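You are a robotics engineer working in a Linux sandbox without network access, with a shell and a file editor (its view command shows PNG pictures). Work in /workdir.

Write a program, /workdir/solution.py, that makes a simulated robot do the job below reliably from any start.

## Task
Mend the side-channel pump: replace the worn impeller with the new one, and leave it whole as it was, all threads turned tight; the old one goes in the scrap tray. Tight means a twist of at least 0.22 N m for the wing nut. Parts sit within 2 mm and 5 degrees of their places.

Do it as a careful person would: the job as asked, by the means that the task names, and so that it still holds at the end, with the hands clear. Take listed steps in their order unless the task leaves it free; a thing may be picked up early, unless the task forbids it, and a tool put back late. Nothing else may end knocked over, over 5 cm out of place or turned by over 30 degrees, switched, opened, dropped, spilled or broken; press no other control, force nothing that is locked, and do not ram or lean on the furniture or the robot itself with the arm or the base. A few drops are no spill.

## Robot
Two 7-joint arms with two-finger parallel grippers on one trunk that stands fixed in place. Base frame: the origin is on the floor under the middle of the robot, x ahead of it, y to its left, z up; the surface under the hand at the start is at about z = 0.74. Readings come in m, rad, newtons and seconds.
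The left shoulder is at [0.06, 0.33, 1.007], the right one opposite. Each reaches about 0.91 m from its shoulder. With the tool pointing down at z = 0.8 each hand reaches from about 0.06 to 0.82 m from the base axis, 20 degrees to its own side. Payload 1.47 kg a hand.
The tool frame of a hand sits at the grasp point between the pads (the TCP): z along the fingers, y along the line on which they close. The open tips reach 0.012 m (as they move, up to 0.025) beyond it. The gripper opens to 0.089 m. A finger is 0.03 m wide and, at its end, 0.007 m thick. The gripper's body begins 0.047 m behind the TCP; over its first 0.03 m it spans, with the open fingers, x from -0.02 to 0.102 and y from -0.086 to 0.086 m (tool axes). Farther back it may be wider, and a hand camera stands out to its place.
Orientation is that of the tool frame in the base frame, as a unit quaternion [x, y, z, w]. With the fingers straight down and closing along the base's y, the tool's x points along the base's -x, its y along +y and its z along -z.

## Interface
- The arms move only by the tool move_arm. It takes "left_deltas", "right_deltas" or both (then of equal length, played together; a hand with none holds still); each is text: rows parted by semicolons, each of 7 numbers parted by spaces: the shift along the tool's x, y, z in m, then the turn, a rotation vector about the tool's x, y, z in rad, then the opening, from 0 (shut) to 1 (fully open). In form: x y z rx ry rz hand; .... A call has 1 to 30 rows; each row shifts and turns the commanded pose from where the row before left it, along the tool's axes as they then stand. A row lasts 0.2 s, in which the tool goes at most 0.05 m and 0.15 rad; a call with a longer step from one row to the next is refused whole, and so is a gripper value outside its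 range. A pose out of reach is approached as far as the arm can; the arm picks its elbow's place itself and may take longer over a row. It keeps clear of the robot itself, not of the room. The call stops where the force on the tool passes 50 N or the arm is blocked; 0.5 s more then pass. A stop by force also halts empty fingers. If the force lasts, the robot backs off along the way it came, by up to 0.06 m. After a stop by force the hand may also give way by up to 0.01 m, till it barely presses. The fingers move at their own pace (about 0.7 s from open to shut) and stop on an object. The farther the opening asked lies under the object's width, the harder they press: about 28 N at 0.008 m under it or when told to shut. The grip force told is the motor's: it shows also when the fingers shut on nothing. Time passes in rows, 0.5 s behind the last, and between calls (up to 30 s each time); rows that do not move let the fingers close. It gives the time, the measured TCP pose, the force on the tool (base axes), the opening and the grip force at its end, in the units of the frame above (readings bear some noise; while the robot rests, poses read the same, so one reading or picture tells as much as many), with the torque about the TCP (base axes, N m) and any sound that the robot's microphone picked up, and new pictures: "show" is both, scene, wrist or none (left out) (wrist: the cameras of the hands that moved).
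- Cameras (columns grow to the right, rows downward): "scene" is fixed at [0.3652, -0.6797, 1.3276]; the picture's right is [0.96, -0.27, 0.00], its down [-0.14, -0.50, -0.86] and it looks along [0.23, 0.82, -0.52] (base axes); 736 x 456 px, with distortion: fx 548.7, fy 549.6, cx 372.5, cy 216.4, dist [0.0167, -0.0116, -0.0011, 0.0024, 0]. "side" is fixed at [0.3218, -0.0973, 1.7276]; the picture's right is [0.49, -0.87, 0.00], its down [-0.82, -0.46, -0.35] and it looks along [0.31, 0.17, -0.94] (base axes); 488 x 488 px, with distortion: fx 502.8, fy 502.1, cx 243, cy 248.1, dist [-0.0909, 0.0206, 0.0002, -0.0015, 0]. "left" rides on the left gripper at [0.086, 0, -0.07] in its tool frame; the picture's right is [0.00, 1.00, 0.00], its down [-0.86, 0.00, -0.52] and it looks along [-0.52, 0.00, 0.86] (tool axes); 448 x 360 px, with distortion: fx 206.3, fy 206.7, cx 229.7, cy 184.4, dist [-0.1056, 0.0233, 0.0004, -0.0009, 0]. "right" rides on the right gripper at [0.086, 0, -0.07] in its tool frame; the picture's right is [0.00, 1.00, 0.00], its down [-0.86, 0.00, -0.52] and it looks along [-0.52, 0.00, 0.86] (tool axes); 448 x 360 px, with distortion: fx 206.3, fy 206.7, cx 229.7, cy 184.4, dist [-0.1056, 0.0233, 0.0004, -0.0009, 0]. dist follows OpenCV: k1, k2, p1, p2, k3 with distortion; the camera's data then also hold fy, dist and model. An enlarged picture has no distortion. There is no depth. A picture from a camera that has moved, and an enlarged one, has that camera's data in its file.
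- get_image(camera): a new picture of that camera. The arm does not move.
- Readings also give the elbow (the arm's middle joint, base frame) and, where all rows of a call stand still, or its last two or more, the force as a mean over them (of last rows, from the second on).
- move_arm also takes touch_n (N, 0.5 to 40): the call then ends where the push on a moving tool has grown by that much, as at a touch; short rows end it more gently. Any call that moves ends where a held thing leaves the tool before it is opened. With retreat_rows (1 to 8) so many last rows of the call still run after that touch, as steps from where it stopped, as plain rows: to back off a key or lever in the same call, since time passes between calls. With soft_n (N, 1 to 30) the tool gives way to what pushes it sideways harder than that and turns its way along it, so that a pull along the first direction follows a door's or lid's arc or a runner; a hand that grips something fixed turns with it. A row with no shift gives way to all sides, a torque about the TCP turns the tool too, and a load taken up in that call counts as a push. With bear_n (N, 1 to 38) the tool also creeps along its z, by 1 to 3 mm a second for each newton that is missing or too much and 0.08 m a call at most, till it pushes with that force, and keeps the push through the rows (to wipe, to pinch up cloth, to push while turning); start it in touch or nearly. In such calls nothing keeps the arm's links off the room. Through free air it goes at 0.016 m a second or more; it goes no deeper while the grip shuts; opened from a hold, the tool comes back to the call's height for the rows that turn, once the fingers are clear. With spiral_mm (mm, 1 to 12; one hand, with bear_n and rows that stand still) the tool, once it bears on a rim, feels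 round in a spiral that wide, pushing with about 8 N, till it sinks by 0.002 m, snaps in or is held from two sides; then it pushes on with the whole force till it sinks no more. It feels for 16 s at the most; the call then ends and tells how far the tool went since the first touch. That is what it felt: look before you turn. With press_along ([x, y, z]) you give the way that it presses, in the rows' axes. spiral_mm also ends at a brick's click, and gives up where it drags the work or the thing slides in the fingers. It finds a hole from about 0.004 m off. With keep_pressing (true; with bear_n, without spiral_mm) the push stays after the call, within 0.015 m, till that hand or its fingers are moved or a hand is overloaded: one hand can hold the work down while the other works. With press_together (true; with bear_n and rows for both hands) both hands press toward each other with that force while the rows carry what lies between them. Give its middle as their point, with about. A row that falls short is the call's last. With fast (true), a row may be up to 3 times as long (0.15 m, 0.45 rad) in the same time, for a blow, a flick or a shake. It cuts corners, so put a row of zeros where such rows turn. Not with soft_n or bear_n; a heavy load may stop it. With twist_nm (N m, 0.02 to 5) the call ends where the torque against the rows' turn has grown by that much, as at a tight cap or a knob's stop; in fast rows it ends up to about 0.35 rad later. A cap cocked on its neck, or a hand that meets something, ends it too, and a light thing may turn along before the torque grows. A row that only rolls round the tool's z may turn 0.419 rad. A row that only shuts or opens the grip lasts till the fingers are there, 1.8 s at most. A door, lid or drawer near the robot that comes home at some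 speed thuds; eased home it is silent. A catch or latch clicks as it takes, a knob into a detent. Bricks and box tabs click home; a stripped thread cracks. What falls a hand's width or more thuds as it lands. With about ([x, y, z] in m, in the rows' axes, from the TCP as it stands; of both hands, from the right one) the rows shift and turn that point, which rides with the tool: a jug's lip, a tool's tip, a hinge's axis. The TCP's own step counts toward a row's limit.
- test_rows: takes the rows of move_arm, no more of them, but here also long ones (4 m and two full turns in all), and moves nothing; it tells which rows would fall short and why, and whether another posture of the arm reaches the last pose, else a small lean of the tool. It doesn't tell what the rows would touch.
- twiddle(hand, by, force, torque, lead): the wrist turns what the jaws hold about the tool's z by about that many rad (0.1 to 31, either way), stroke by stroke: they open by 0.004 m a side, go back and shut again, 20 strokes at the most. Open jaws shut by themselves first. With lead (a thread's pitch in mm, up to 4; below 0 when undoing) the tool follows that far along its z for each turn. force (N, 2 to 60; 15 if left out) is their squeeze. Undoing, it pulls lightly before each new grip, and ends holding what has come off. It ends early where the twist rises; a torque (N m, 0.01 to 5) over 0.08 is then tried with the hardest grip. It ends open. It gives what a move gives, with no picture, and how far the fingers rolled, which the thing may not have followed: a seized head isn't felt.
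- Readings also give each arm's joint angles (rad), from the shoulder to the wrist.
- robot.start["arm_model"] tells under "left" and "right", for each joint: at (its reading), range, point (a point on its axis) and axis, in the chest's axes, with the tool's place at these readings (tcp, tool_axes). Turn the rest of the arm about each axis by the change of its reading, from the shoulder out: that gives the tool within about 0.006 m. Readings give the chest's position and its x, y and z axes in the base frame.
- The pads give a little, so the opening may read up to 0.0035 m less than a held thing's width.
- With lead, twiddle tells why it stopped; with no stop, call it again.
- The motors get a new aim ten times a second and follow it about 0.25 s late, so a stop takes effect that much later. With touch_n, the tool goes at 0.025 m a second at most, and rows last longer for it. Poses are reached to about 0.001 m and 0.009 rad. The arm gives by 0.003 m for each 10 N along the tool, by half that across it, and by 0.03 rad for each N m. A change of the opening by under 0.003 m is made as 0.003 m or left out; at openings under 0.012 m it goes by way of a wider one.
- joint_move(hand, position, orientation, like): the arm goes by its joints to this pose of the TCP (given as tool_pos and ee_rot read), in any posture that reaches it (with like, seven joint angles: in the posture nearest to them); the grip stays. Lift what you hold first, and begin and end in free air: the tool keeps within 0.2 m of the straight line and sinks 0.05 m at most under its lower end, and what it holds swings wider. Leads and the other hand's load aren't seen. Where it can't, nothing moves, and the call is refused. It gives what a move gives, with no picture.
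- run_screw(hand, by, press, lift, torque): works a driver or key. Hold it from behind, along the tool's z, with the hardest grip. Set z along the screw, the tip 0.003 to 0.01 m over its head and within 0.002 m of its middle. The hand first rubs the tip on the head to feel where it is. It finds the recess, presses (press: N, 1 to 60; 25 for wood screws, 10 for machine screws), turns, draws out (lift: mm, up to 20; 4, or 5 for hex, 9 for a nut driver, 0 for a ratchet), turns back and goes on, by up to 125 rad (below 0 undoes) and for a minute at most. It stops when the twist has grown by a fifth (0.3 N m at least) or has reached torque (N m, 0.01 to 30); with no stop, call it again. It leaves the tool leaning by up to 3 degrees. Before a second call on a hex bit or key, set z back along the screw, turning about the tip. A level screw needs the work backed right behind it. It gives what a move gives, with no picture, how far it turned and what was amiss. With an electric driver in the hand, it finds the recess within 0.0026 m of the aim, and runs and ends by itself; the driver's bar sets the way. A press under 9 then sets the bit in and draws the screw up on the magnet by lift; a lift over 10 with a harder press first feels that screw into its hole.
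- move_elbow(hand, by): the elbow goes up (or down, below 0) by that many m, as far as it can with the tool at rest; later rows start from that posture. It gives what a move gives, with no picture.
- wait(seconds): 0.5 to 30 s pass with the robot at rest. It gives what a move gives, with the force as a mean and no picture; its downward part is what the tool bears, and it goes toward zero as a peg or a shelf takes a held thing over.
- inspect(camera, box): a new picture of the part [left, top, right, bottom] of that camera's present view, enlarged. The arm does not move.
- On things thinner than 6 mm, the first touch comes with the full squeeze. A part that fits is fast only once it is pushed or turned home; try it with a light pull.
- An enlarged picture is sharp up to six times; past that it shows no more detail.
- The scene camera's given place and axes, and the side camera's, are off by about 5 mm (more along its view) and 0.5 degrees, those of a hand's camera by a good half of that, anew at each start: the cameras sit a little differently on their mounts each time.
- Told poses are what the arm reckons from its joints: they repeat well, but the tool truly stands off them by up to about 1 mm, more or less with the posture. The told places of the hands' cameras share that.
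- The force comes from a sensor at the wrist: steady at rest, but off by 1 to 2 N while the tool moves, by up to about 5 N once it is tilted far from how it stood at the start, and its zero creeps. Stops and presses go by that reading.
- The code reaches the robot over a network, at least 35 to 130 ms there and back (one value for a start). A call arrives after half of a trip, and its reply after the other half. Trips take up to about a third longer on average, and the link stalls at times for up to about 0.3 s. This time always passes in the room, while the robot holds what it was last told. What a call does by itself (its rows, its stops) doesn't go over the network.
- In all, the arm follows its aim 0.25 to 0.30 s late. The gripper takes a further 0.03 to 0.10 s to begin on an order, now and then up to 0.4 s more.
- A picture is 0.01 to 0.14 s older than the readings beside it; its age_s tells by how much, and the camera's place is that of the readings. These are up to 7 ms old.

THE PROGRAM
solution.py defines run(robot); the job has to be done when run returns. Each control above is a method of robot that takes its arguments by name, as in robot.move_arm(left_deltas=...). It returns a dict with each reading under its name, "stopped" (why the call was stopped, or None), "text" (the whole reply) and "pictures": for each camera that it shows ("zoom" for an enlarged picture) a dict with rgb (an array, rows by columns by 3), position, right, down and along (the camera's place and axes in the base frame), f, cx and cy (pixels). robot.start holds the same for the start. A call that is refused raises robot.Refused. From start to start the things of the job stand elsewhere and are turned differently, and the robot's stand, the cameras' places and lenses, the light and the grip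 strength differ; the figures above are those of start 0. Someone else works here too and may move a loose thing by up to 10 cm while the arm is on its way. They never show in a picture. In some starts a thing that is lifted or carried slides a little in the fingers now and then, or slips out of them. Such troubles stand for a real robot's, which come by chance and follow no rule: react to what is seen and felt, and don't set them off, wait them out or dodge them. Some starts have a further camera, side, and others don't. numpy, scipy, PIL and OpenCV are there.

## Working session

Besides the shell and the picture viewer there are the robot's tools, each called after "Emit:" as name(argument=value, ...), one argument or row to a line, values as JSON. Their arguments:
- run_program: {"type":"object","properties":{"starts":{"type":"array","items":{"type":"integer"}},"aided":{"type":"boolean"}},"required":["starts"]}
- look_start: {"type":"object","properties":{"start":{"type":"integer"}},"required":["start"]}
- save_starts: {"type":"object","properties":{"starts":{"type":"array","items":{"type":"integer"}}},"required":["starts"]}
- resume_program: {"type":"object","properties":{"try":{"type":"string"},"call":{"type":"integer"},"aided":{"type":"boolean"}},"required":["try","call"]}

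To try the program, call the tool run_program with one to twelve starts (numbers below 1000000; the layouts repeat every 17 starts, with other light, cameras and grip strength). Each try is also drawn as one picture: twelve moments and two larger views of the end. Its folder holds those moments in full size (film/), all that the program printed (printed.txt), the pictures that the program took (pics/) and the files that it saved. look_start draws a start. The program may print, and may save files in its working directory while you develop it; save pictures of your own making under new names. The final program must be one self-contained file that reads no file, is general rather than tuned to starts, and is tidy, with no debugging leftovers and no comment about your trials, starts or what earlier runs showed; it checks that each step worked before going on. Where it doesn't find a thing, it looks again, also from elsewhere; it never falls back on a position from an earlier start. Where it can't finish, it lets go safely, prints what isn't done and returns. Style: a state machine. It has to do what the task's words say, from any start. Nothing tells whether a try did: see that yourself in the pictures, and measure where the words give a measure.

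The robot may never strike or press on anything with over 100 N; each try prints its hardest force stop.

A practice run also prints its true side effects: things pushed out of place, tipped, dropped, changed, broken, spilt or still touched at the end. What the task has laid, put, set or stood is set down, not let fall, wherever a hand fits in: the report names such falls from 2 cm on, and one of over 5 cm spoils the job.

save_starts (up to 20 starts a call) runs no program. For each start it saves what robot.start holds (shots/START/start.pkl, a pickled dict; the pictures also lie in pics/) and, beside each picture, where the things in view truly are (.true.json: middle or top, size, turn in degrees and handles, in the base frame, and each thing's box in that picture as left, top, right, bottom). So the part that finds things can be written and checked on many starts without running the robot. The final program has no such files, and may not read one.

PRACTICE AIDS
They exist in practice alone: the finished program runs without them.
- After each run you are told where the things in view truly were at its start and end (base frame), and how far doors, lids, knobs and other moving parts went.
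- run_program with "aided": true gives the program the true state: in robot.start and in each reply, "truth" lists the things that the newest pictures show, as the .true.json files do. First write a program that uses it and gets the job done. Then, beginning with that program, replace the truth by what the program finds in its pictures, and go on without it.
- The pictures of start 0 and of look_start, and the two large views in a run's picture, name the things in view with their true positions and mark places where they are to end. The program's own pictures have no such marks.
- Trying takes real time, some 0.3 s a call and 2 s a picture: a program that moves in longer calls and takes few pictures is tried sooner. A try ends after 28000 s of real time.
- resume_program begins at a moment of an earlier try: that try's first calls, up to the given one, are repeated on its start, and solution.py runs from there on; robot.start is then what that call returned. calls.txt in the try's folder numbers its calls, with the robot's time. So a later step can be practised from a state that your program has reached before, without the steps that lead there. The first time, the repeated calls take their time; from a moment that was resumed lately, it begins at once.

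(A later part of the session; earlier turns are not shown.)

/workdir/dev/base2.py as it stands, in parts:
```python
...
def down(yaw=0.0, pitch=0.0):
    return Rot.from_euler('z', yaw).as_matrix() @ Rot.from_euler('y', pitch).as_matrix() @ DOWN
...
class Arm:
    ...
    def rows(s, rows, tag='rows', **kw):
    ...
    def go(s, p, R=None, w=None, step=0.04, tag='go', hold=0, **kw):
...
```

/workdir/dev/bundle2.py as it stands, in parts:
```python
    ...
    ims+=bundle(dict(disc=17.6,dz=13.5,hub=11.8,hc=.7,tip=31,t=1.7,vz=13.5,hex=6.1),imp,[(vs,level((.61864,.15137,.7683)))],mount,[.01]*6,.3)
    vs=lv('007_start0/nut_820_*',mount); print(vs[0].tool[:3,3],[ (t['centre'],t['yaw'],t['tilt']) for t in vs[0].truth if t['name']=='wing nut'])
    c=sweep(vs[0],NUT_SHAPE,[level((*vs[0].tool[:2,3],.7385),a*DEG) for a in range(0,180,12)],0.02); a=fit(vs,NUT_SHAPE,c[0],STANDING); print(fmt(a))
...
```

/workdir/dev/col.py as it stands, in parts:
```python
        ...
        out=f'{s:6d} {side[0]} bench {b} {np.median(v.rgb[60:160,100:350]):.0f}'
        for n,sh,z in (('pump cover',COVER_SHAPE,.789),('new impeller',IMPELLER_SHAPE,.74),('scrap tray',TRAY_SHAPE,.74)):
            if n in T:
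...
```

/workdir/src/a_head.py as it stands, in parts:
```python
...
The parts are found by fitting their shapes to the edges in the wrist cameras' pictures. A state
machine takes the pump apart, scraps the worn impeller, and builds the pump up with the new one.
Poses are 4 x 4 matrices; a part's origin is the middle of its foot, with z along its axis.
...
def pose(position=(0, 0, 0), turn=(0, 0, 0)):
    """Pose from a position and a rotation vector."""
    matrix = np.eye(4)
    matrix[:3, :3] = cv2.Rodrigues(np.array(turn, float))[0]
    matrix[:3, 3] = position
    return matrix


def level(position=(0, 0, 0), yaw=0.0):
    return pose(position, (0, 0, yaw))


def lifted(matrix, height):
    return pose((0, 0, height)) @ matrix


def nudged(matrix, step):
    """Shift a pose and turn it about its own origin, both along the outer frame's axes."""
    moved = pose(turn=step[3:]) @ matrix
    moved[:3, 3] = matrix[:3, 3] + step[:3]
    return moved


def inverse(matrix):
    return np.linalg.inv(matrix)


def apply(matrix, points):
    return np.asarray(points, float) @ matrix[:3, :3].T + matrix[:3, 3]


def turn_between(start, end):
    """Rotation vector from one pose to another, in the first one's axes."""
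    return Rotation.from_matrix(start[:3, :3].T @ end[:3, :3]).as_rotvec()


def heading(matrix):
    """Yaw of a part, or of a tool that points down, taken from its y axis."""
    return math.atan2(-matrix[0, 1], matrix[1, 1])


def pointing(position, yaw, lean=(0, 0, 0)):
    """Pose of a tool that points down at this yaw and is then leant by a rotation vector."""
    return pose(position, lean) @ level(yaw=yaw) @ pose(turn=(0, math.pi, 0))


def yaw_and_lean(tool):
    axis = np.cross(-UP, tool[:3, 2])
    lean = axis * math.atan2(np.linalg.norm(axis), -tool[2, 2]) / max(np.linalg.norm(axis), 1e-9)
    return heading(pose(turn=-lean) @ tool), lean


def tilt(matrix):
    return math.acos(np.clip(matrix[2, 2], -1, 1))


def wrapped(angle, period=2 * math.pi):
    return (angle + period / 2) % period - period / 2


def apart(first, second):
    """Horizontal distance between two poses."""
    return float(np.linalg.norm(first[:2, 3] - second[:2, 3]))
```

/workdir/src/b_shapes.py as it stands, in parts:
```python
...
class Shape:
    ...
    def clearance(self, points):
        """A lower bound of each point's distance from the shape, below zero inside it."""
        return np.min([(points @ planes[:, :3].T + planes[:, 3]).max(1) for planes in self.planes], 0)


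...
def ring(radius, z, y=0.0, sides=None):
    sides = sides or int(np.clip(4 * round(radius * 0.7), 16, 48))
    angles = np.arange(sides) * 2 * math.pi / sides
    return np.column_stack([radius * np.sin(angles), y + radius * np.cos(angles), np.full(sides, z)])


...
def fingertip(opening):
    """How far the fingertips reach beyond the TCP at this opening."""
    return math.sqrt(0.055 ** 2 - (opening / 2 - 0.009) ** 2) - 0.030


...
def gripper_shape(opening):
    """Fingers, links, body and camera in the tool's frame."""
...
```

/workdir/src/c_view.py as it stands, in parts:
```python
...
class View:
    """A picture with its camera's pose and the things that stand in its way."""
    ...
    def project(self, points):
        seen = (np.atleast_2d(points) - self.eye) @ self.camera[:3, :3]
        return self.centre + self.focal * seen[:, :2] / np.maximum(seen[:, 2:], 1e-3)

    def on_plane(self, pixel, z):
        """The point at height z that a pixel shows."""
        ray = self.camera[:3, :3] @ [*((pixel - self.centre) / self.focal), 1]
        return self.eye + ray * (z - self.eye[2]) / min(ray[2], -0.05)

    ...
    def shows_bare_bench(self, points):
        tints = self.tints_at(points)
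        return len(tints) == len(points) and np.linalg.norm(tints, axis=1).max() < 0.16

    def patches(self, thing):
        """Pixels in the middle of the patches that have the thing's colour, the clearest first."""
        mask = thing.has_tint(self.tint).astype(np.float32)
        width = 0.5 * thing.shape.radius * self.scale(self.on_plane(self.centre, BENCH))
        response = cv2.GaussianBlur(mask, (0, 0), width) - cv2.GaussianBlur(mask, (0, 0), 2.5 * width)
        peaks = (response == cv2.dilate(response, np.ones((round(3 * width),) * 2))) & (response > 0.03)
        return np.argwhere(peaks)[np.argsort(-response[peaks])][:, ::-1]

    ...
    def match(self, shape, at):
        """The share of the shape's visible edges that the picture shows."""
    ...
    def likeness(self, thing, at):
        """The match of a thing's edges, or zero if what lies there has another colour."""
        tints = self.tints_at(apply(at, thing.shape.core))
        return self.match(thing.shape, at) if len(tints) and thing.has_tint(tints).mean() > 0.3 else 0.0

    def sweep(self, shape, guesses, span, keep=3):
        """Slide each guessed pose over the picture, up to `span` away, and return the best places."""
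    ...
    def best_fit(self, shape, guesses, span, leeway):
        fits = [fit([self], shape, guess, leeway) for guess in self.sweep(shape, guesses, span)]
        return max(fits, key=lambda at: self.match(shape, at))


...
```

View /workdir/tmp/m.png

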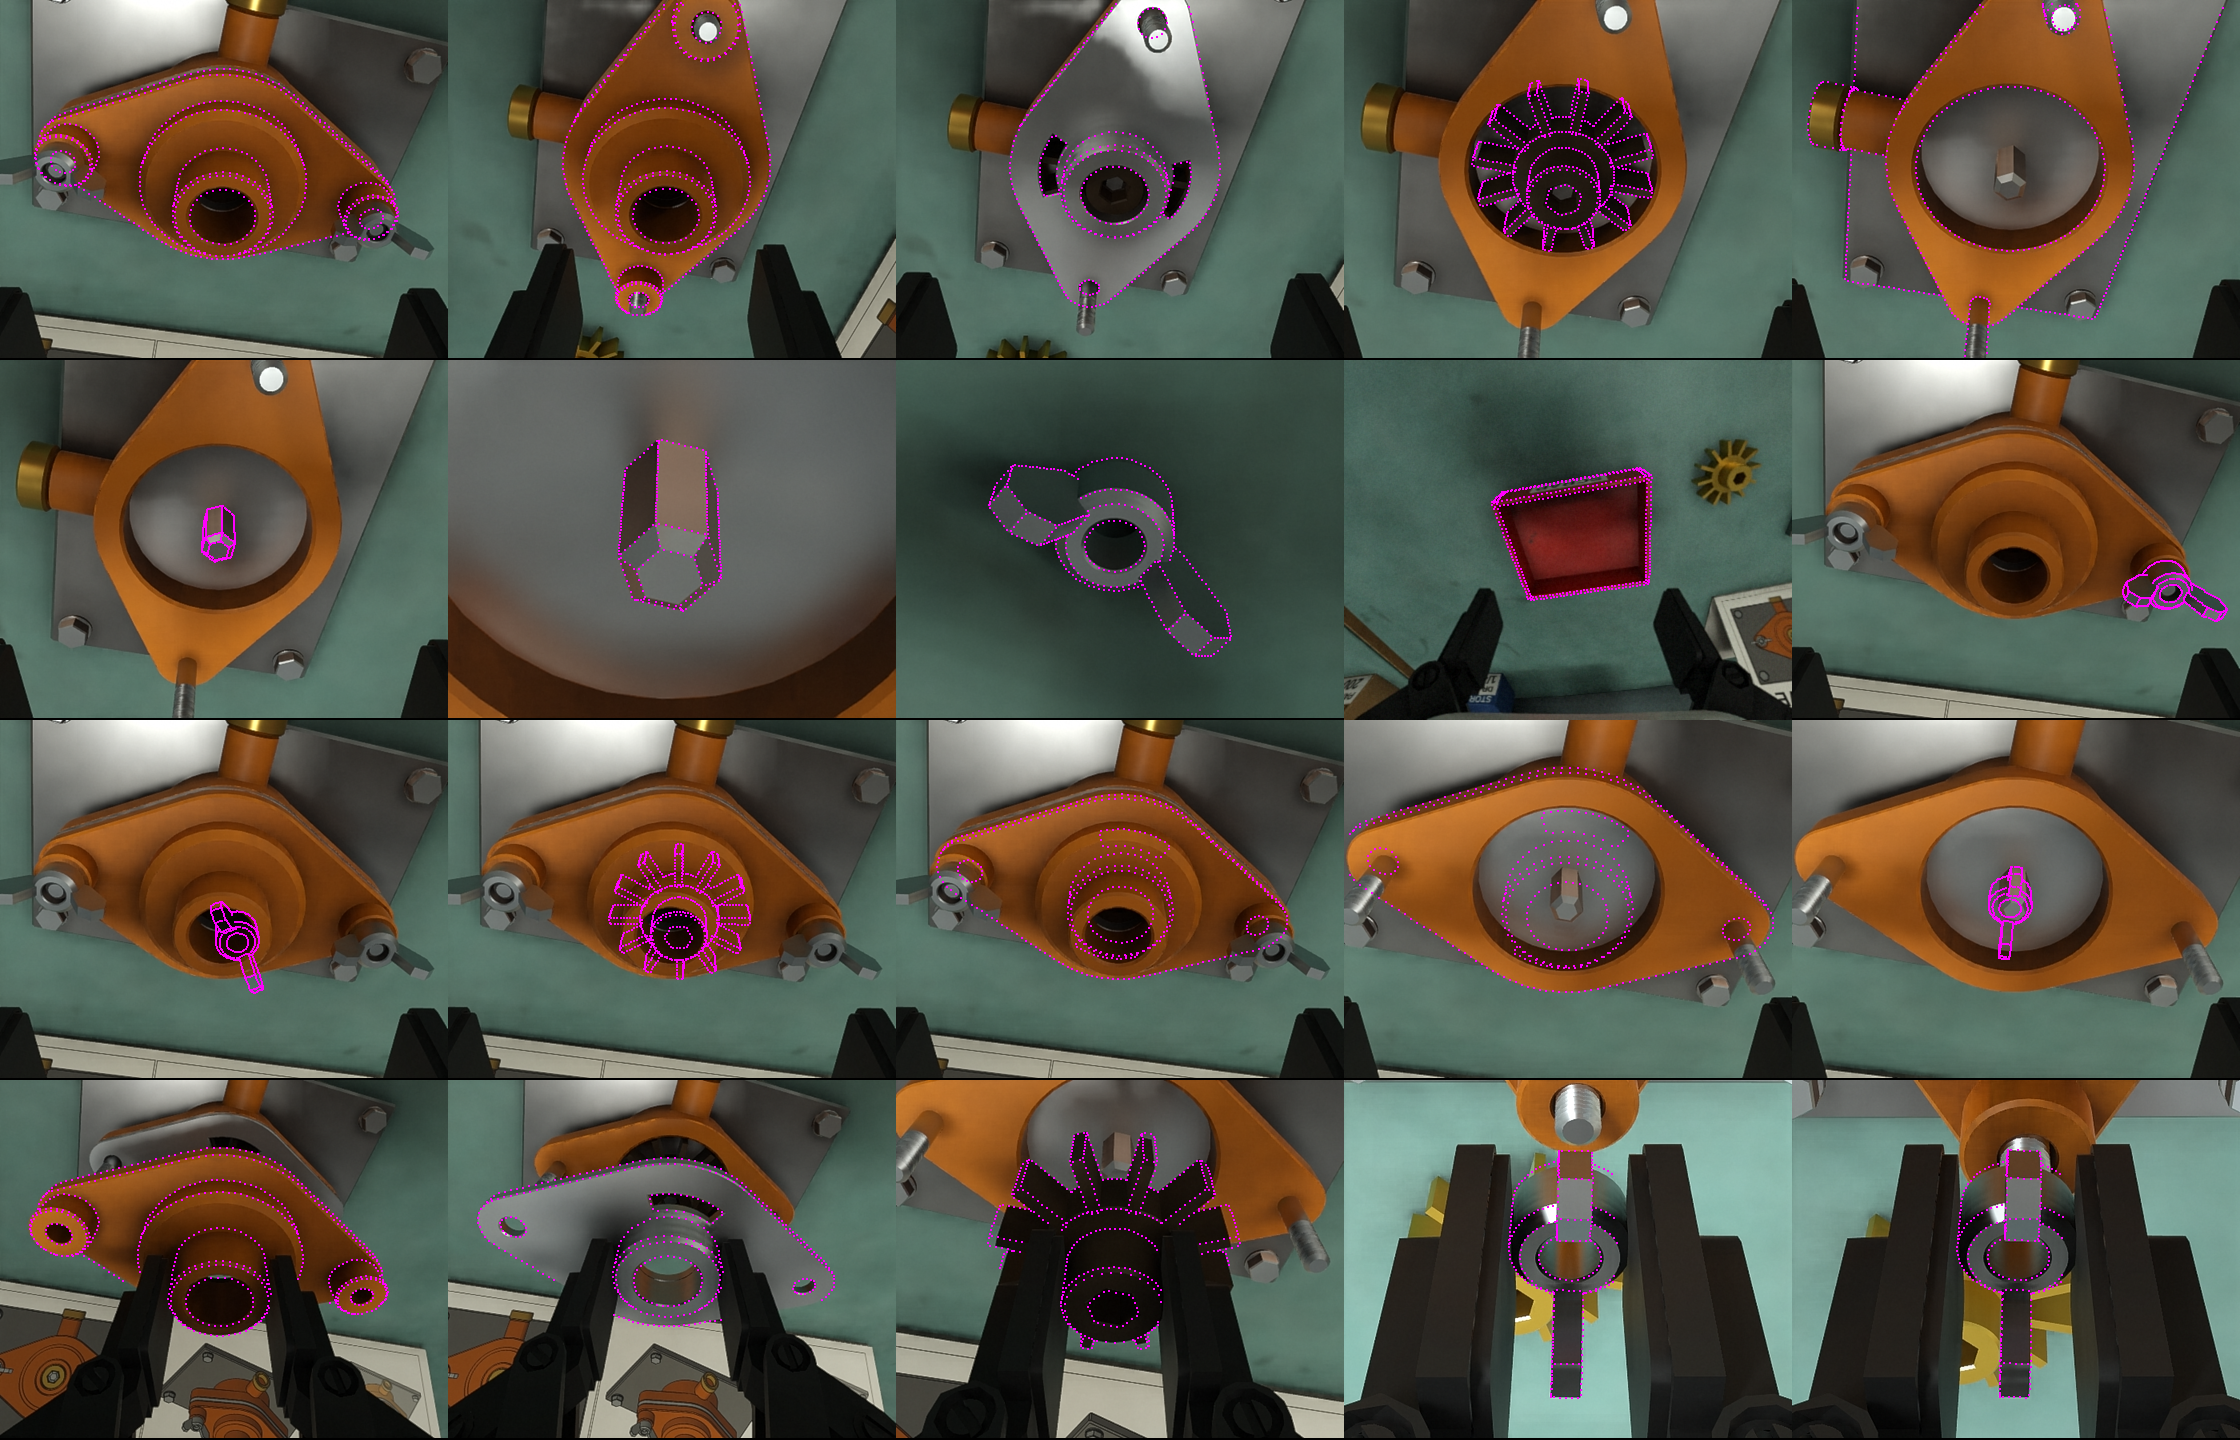

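```bash
cd /workdir; cat > src/d_hand.py <<'E'
# ---------------------------------------------------------------- the hands

FULL_OPENING = 0.089
TRAVEL_Z = BENCH + 0.130
# A hand's wind is its roll against the arm's plane: 0 with the camera toward the shoulder. The
# wrist can't roll through that place, so all turns stay between these two winds.
LEAST_WIND, MOST_WIND = 20 * DEG, 340 * DEG
EASY_WIND = 35 * DEG
ARM_LENGTH = 0.641
NO_TURN = (0, 0, 0)


class Trouble(Exception):
    """A step didn't work out."""


class Hand:
    """One arm with its gripper and camera. Every move is reckoned from the measured pose."""

    def __init__(self, robot, side):
        self.robot, self.side = robot, side
        self.sign = 1 if side == "left" else -1
        self.shoulder = np.array([0.06, 0.33 * self.sign, 1.007])
        self.reading = robot.get_image(camera=side)
        self.lens = self.reading["pictures"][side]
        self.mount = np.zeros(6)
        self.camera = inverse(self.tool) @ View(self.lens, self.mount, []).camera
        self.bench_tint = None
        self.jaws = FULL_OPENING
        self.part = None
        self.held = None

    def read(self, name):
        return np.array(self.reading[f"{self.side}_{name}"])

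    @property
    def tool(self):
        return pose(self.read("tool_pos"), Rotation.from_quat(self.read("ee_rot")).as_rotvec())

    @property
    def opening(self):
        return float(self.read("gripper_width"))

    @property
    def force(self):
        return self.read("mean force" if f"{self.side}_mean force" in self.reading else "ft_force")

    def twist(self, samples):
        """The mean torque about the vertical over some readings at rest."""
        torques = []
        for _ in range(samples):
            self.reading = self.robot.wait(seconds=0.5)
            torques.append(self.read("wrist_torque")[2])
        return float(np.mean(torques))

    # ---- reach

    def bearing(self, position):
        return math.atan2(position[1] - self.shoulder[1], position[0] - self.shoulder[0])

    def wind(self, tool):
        return self.sign * (yaw_and_lean(tool)[0] - self.bearing(tool[:3, 3])) % (2 * math.pi)

    def wound(self):
        """The present wind, told from its twin a full turn away by the wrist's own angle."""
        wrist = self.read("joint angles")[6] + math.pi
        return wrist + wrapped(self.wind(self.tool) - wrist)

    def over(self, position, z=TRAVEL_Z, wind=EASY_WIND):
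        """The tool pose that points down over a place."""
        return pointing((*position[:2], z), self.bearing(position) + self.sign * wind)

    def reaches(self, tool):
        axis = tool[:3, 2]
        back = tool[:3, 3] - 0.247 * axis - self.shoulder
        outward = back - axis * (back @ axis)
        return np.linalg.norm(back - 0.076 * outward / np.linalg.norm(outward)) <= ARM_LENGTH

    def leant_out(self, tool):
        """The pose, leant outward about its point as far as the arm needs to reach it."""
        bearing = self.bearing(tool[:3, 3])
        for angle in np.arange(0, 41) * DEG:
            leant = nudged(tool, angle * np.array([0, 0, 0, math.sin(bearing), -math.cos(bearing), 0]))
            if self.reaches(leant):
                return leant
        raise Trouble(f"a place is out of the {self.side} hand's reach")

    # ---- rows

    def row(self, shift=(0, 0, 0), turn=NO_TURN):
        return (*shift, *turn, min(1.0, self.jaws / FULL_OPENING))

    def rows_along(self, poses):
        return [self.row((inverse(a) @ b)[:3, 3], turn_between(a, b)) for a, b in zip(poses, poses[1:])]

    def rows_to(self, goal, step):
        """Rows of a straight move to a pose, rolling the way that the wrist can go."""
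        start = self.tool
        (yaw, lean), (end_yaw, end_lean) = yaw_and_lean(start), yaw_and_lean(goal)
        shift, turn = goal[:3, 3] - start[:3, 3], wrapped(end_yaw - yaw)
        if abs(turn) > 5 * DEG or np.linalg.norm(shift) > 0.05:
            turn = (self.sign * (self.wind(goal) - self.wound())
                    + self.bearing(goal[:3, 3]) - self.bearing(start[:3, 3]))
        swing = abs(turn) + np.linalg.norm(end_lean - lean)
        count = max(1, math.ceil(np.linalg.norm(shift) / step), math.ceil(swing / 0.145))
        return self.rows_along([pointing(start[:3, 3] + t * shift, yaw + t * turn, lean + t * (end_lean - lean))
                                for t in np.linspace(0, 1, count + 1)])

    def rows_to_roll(self, angle, advance=0.0, step=0.4):
        count = max(1, math.ceil(abs(angle) / step))
        return [self.row((0, 0, advance / count), (0, 0, angle / count))] * count

    def play(self, rows, **options):
        """Run the rows, and tell whether a touch or twist that was asked for ended them."""
        for first in range(0, len(rows), 30):
            text = "; ".join(" ".join(f"{value:.6f}" for value in row) for row in rows[first:first + 30])
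            self.reading = self.robot.move_arm(**{f"{self.side}_deltas": text}, **options)
            stopped = self.reading["stopped"] or ""
            if self.part and ("left the tool" in stopped or self.opening < 0.5 * self.part.width):
                raise Trouble(f"the {self.let_go().name} slipped out of the fingers")
            if "asked" in stopped:
                return True
            if stopped:
                raise Trouble(stopped)
        return False

    # ---- moves

    def move(self, goal, step=0.045, **options):
        touched = self.play(self.rows_to(goal, step), **options)
        if not touched and not options and np.linalg.norm(self.tool[:3, 3] - goal[:3, 3]) > 0.01:
            raise Trouble(f"the {self.side} arm fell short of its aim")
        return touched

    def shift(self, vector):
        """Shift the arm's aim, also where something holds the tool back, and come to rest."""
        self.play([self.row(self.tool[:3, :3].T @ vector), self.row(), self.row()])

    def settle(self, goal):
        """Move to a pose, and take out what the joints' friction leaves."""
        self.move(goal, 0.02)
        for _ in range(4):
            error = inverse(self.tool) @ goal
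            turn = turn_between(self.tool, goal)
            if np.abs(error[:3, 3] / (1, 1, 4)).max() < 0.3 * MM and np.abs(turn).max() < 0.35 * DEG:
                break
            self.play([self.row(0.7 * error[:3, 3], 0.7 * turn)])

    def travel(self, goal):
        """Go to a pose by way of a height that clears everything on the bench."""
        step = 0.03 if self.part else 0.045
        if self.tool[2, 3] < TRAVEL_Z - 0.01:
            self.move(self.leant_out(lifted(self.tool, TRAVEL_Z - self.tool[2, 3])), step)
        self.move(self.leant_out(lifted(goal, max(0.0, TRAVEL_Z - goal[2, 3]))), step)

    def take_posture(self, goal):
        """Go by the joints to a pose, with the elbow up and the wrist in the arm's plane."""
        like = [-self.sign * self.bearing(goal[:3, 3]), 0.5, 0, 1.6, 0, 1.1, self.wind(goal) - math.pi]
        self.reading = self.robot.joint_move(
            hand=self.side, position=goal[:3, 3].tolist(),
            orientation=Rotation.from_matrix(goal[:3, :3]).as_quat().tolist(), like=like)

    def set_jaws(self, opening):
        self.jaws = opening
        self.play([self.row()])

    def let_go(self):
        """Note that the held part has left the hand where it is now."""
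        part, self.part = self.part, None
        part.at = self.tool @ self.held
        return part

    # ---- pictures

    def look(self, centre=None, radius=None, past_part=False):
        """An enlarged picture of a ball round a point, or one of the camera's whole view."""
        size = np.array(self.lens["rgb"].shape[1::-1])
        box = np.array([(0, 0), size])
        if centre is not None:
            seen = apply(inverse(self.tool @ self.camera), centre)
            flat = seen[:2] / max(seen[2], 0.01)
            k1, k2 = self.lens["dist"][:2]
            bend = 1 + k1 * min(flat @ flat, 2) + k2 * min(flat @ flat, 2) ** 2
            pixel = np.clip((self.lens["cx"], self.lens["cy"]) + self.lens["f"] * bend * flat, 0, size)
            half = size / size[1] * max(30, self.lens["f"] * radius / max(seen[2], 0.01))
            box = np.clip([pixel - half, pixel + half], 0, size)
        picture = self.robot.inspect(camera=self.side, box=[int(edge) for edge in box.flat])["pictures"]["zoom"]
        screens = [(gripper_shape(round(self.opening, 3)), self.tool)]
        if past_part:
            screens.append((self.part.shape, self.tool @ self.held))
        if self.bench_tint is None and centre is None:
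            tint = View(picture, self.mount, screens).tint
            self.bench_tint = np.median(tint[:len(tint) // 2].reshape(-1, 2), axis=0)
        if self.bench_tint is None:
            self.look()
        return View(picture, self.mount, screens, self.bench_tint)


E
cat > src/e_bench.py <<'E'
# ---------------------------------------------------------------- the things on the bench

class Thing:
    """Something on the bench, with the pose in which it was last seen or left."""

    def __init__(self, name, shape, period, tint, tint_spread):
        self.name, self.shape, self.period = name, shape, period * DEG
        self.tint, self.tint_spread = np.array(tint), np.array(tint_spread)
        self.at = None

    def has_tint(self, tints):
        return np.linalg.norm((tints - self.tint) / self.tint_spread, axis=-1) < 1

    def turns(self, at):
        """The pose at all the turns about its own axis that look different."""
        return [at @ level(yaw=yaw) for yaw in np.arange(0, self.period - 1e-6, 6 * DEG)]

    def seen_at(self, at):
        """Note a pose, as the one of its look-alikes that is turned least from the last."""
        if self.at is not None:
            alikes = [at @ level(yaw=yaw) for yaw in np.arange(0, 2 * math.pi - 1e-6, self.period)]
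            at = min(alikes, key=lambda alike: np.linalg.norm(turn_between(self.at, alike)))
        self.at = at


class Part(Thing):
    """A part of the pump. It is gripped by a round boss `width` across, with the fingertips at the
    height `tips` over its foot. In the pump its foot meets a stud or the shaft at the height `entry`.
    """

    def __init__(self, *thing, width, tips, entry, grip_yaws=range(0, 360, 10)):
        super().__init__(*thing)
        self.width, self.tips, self.entry = width * MM, tips * MM, BENCH + entry * MM
        self.grip_yaws = [yaw * DEG for yaw in grip_yaws]
        self.seat = None

    def grasps(self):
        """Tool poses in the part's frame."""
        return [pointing((0, 0, self.tips + fingertip(self.width)), yaw) for yaw in self.grip_yaws]

    def in_line(self, at):
        """Whether a pose is on the axis of the part's seat."""
        return self.seat is not None and apart(at, self.seat) < 2 * MM and tilt(at) < 4 * DEG

    def seated(self):
        return self.in_line(self.at) and abs(self.at[2, 3] - self.seat[2, 3]) < 1.5 * MM


class Bench:
    """The two hands and the things they work on: finding, taking and putting down."""

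    def __init__(self, robot):
        self.hands = [Hand(robot, "left"), Hand(robot, "right")]
        self.worker = self.hands[0]
        orange, grey = ((0.80, -0.92), (0.25, 0.40)), ((0.25, 0.03), (0.15, 0.18))
        self.pump = Thing("pump", CLOSED_PUMP, 360, *orange)
        self.tray = Thing("scrap tray", TRAY_SHAPE, 180, (1.30, -0.07), (0.50, 0.25))
        self.cover = Part("cover", COVER_SHAPE, 180, *orange, width=36, tips=21.5, entry=STUD_TOP)
        self.plate = Part("port plate", PLATE_SHAPE, 180, *grey, width=42, tips=8, entry=STUD_TOP)
        hub = dict(width=24, tips=16, entry=SHAFT_TOP)
        self.worn = Part("worn impeller", IMPELLER_SHAPE, 60, (0.46, -0.18), (0.20, 0.22), **hub)
        self.new = Part("new impeller", IMPELLER_SHAPE, 60, (0.46, -0.83), (0.20, 0.38), **hub)
        self.nuts = [Part("wing nut", NUT_SHAPE, 180, *grey, width=17, tips=2.5, entry=STUD_TOP,
                          grip_yaws=(0, 180)) for _ in STUDS]
        self.things = [self.pump, self.tray, self.cover, self.plate, self.worn, self.new, *self.nuts]
        self.overviews = []

    # ---- sharing the work

    @staticmethod
    def rest_pose(hand):
        return hand.over((0.42, 0.36 * hand.sign), BENCH + 0.27)

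    def rest(self, hand):
        if np.linalg.norm(hand.tool[:3, 3] - self.rest_pose(hand)[:3, 3]) > 0.02:
            hand.travel(self.rest_pose(hand))

    def hand_for(self, place, z=TRAVEL_Z):
        """The hand that works at the pump, unless a place is beyond it and nearer to the other."""
        if self.worker.reaches(self.worker.over(place, z)):
            return self.worker
        return min(self.hands, key=lambda hand: np.linalg.norm(hand.shoulder[:2] - place[:2]))

    def use(self, hand):
        for other in self.hands:
            if other is not hand:
                self.rest(other)
        return hand

    def others(self, thing):
        return [other for other in self.things if other is not thing and other.at is not None]

    # ---- finding

    def hover(self, place, z=TRAVEL_Z, wind=None):
        """Bring an empty, open hand over a place, rolled as little as it takes to see well."""
        hand = self.use(self.hand_for(place, z))
        if wind is None:
            wind = EASY_WIND if hand.wound() < math.pi else 2 * math.pi - EASY_WIND
        hand.travel(hand.over(place, z, wind), FULL_OPENING)
        return hand

    def floor_at(self, at):
        """The height of what carries a thing that stands beside the pump."""
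        return BENCH + (4 * MM if self.in_tray(at) else 0)

    def in_tray(self, at):
        return self.tray.at is not None and (abs((inverse(self.tray.at) @ at)[:2, 3]) < (0.056, 0.066)).all()

    def is_another(self, thing, at):
        """Whether a pose is that of the other nut."""
        return any(apart(at, nut.at) < 0.008 for nut in self.others(thing) if thing in self.nuts and nut in self.nuts)

    def sight(self, thing, near):
        """Look closely for a thing near a pose. Note its pose and tell True if it is there."""
        middle = apply(near, thing.shape.middle)
        hand = self.hover(middle, max(TRAVEL_Z, middle[2] + 1.3 * thing.shape.radius))
        view = hand.look(middle, thing.shape.radius + 0.015)
        at = view.best_fit(thing.shape, thing.turns(near), 0.02, LOOSE)
        if view.likeness(thing, at) < GOOD_MATCH or self.is_another(thing, at):
            return False
        floor = self.floor_at(at) if isinstance(thing, Part) else BENCH
        if tilt(at) < 4 * DEG and abs(at[2, 3] - floor) < 6 * MM:
            foot = view.on_plane(view.project(at[:3, 3])[0], floor)
            at = fit([view], thing.shape, level(foot, heading(at)), STANDING)
        thing.seen_at(at)
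        return True

    def spots(self, thing, place):
        """From high over a place, the poses at which the thing seems to lie, the likeliest first."""
        hand = self.hover(place, BENCH + 0.23)
        overview = hand.look()
        self.overviews.append(overview)
        found = []
        for pixel in overview.patches(thing)[:5]:
            middle = overview.on_plane(pixel, BENCH + thing.shape.middle[2])
            if not (0.25 < middle[0] < 0.9 and abs(middle[1]) < 0.6):
                continue
            view = hand.look(middle, thing.shape.radius + 0.03)
            at = view.best_fit(thing.shape, thing.turns(level((*middle[:2], BENCH))), 0.035, STANDING)
            found.append((view.likeness(thing, at), at))
            if found[-1][0] > GOOD_MATCH + 0.1 and not self.is_another(thing, at):
                break
        return [at for likeness, at in sorted(found, key=lambda pair: -pair[0]) if likeness > GOOD_MATCH - 0.12]

    def search(self, thing, start):
        """Poses at which the thing may lie, from one lookout after the other."""
        lookouts = [np.array([x, y]) for x in (0.45, 0.62) for y in (-0.25, 0.05, 0.35)]
        lookouts.sort(key=lambda place: np.linalg.norm(place - start[:2]))
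        for place in [np.array([min(start[0], 0.62), start[1]]), *lookouts]:
            yield from self.spots(thing, place)

    def locate(self, thing):
        """Find a thing: where it was last, or else round about."""
        if thing.at is not None and self.sight(thing, thing.at):
            return
        start = self.worker.tool if thing.at is None else thing.at
        if not any(self.sight(thing, at) for at in self.search(thing, start[:3, 3])):
            raise Trouble(f"the {thing.name} wasn't found")

    def measure_in_hand(self, hand):
        """See how the held part lies in the fingers."""
        part, tool = hand.part, hand.tool
        guess = tool @ hand.held
        view = hand.look(apply(guess, part.shape.middle), part.shape.radius + 0.004)
        at = fit([view], part.shape, guess, IN_JAWS, tool)
        if view.match(part.shape, at) < GOOD_MATCH + 0.1:
            swings = [tool @ nudged(hand.held, np.array([0, 0, slide * MM, 0, swing * DEG, spin * DEG]))
                      for slide in (0, 5) for swing in range(-24, 25, 8) for spin in (-10, 0, 10)]
            fits = [fit([view], part.shape, swing, IN_JAWS, tool) for swing in view.sweep(part.shape, swings, 0.01)]
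            at = max([at, *fits], key=lambda at: view.match(part.shape, at))
        if part.shape is IMPELLER_SHAPE:
            at = max((at, at @ level(yaw=30 * DEG)), key=lambda at: view.match(BORE_SHAPE, at))
        if view.match(part.shape, at) < GOOD_MATCH - 0.1:
            return False
        hand.held = inverse(tool) @ at
        return True

    # ---- taking and putting down

    def crowding(self, tool, opening, part):
        """How badly the open gripper would close in on the bench and on other things."""
        points = apply(tool, gripper_shape(round(opening, 3)).points)
        gaps = [points[:, 2] - BENCH] + [other.shape.clearance(apply(inverse(other.at), points))
                                         for other in self.others(part)]
        return sum(max(0.0, 8 - gap.min() / MM) ** 2 for gap in gaps)

    @staticmethod
    def strain(hand, tool):
        """How far a pose is from the easy ones, which keep the camera on the robot's side."""
        wind = hand.wind(tool)
        if not LEAST_WIND < wind < MOST_WIND:
            return 1000.0
        return abs(min(wind, 2 * math.pi - wind) - EASY_WIND)

    def take(self, part, goal=None):
        """Grip a part that has just been seen, in a way that also suits its goal, and lift it."""
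        hand = self.use(self.hand_for(part.at[:3, 3]))
        opening = part.width + 0.020

        def cost(grasp):
            tool = part.at @ grasp
            return (self.strain(hand, tool) + (0 if goal is None else self.strain(hand, goal @ grasp))
                    + 0.15 * abs(hand.wind(tool) - hand.wound()) + 0.2 * self.crowding(tool, opening, part))

        upright = part.at @ min(part.grasps(), key=cost)
        tool = hand.leant_out(upright)
        tool = lifted(tool, 0.015 * np.linalg.norm(turn_between(upright, tool)))
        before = tool @ pose((0, 0, part.tips - 2 * part.shape.middle[2] - 0.008))
        hand.travel(before, opening)
        hand.settle(hand.leant_out(before))
        if hand.move(tool, 0.005, touch_n=6) and hand.tool[2, 3] > tool[2, 3] + 3 * MM:
            hand.move(hand.leant_out(before))
            raise Trouble(f"the fingers met something on their way to the {part.name}")
        hand.set_jaws(0.0)
        if abs(hand.opening - part.width) > 4 * MM:
            hand.set_jaws(opening)
            raise Trouble(f"the fingers didn't close on the {part.name}")
        hand.part, hand.held = part, inverse(hand.tool) @ part.at
        hand.held[1, 3] = 0
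        self.lift_off(hand)
        return hand

    @staticmethod
    def lift_off(hand):
        """Draw the held part straight up, off the studs or the shaft if it is on them."""
        part = hand.part
        foot = hand.tool @ hand.held
        if not part.in_line(foot):
            return
        goal = lifted(hand.tool, max(0.0, part.entry + 4 * MM - foot[2, 3]))
        for _ in range(4):
            if not hand.move(goal, 0.005, touch_n=15):
                return
            hand.shift(np.array([*np.clip(0.2 * MM * hand.force[:2], -MM, MM), -MM]))
            goal[:2, 3] = hand.tool[:2, 3]
        raise Trouble(f"the {part.name} sticks")

    def free_spot(self, part, hands, avoid=()):
        """The bare piece of bench nearest to the pump that suits a part and these hands."""
        room = max(0.03, float(np.linalg.norm(part.shape.corners[:, :2], axis=1).max())) + 0.028
        spots = np.array([(x, y, BENCH + 0.005) for x in np.arange(0.36, 0.72, 0.015)
                          for y in np.arange(-0.3, 0.5, 0.015)])
        spots = spots[spots[:, 0] < self.pump.at[0, 3]]
        for other in self.others(part):
            spots = spots[other.shape.clearance(apply(inverse(other.at), spots)) > room]
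        disc = np.vstack([ring(share * (room - 0.015), -0.005, sides=16) for share in (0.2, 0.6, 1)])
        for spot in sorted(spots, key=lambda spot: np.linalg.norm(spot - self.pump.at[:3, 3] + (0.05, 0, 0))):
            if (all(hand.reaches(hand.over(spot, TRAVEL_Z + 0.08)) for hand in hands)
                    and all(np.linalg.norm(spot[:2] - place[:2]) > room for place in avoid)
                    and any(view.shows_bare_bench(spot + disc) for view in self.overviews)):
                return np.array([*spot[:2], BENCH])
        raise Trouble(f"no free place for the {part.name} was found")

    def standing(self, hand, place):
        """The tool pose that stands the held part on a place."""
        wind = np.clip(hand.wound(), EASY_WIND, 2 * math.pi - EASY_WIND)
        yaw = hand.bearing(place) + hand.sign * wind - yaw_and_lean(inverse(hand.held))[0]
        upright = level(place, yaw) @ inverse(hand.held)
        tool = hand.leant_out(upright)
        return lifted(tool, place[2] - apply(tool @ hand.held, hand.part.shape.corners)[:, 2].min())

    def set_down(self, hand, place):
        """Lower the held part onto a place and let it go; tell False if something is in the way."""
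        part = hand.part
        tool = self.standing(hand, place)
        hand.travel(tool)
        if not hand.move(hand.leant_out(lifted(tool, 0.045)), 0.02) and hand.move(lifted(tool, -0.008), 0.005, touch_n=3):
            if hand.tool[2, 3] > tool[2, 3] + 0.012:
                return False
        hand.let_go()
        part.at = level((*part.at[:2, 3], place[2]), heading(part.at))
        hand.set_jaws(part.width + 0.020)
        return True

    def park(self, hand, hands=None):
        """Put the held part down on a free piece of the bench."""
        tried = []
        while len(tried) < 4:
            tried.append(self.free_spot(hand.part, hands or [hand], tried))
            if self.set_down(hand, tried[-1]):
                return
        raise Trouble(f"the {hand.part.name} couldn't be put down")

    def bring(self, part, hand, goal=None):
        """Get a part that has just been seen into this hand, passing it over the bench if need be."""
        holder = self.take(part, goal if self.hand_for(part.at[:3, 3]) is hand else None)
        if holder is not hand:
            self.park(holder, self.hands)
            self.locate(part)
            self.take(part, goal, hand)


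E
```

```text
(no output)
```

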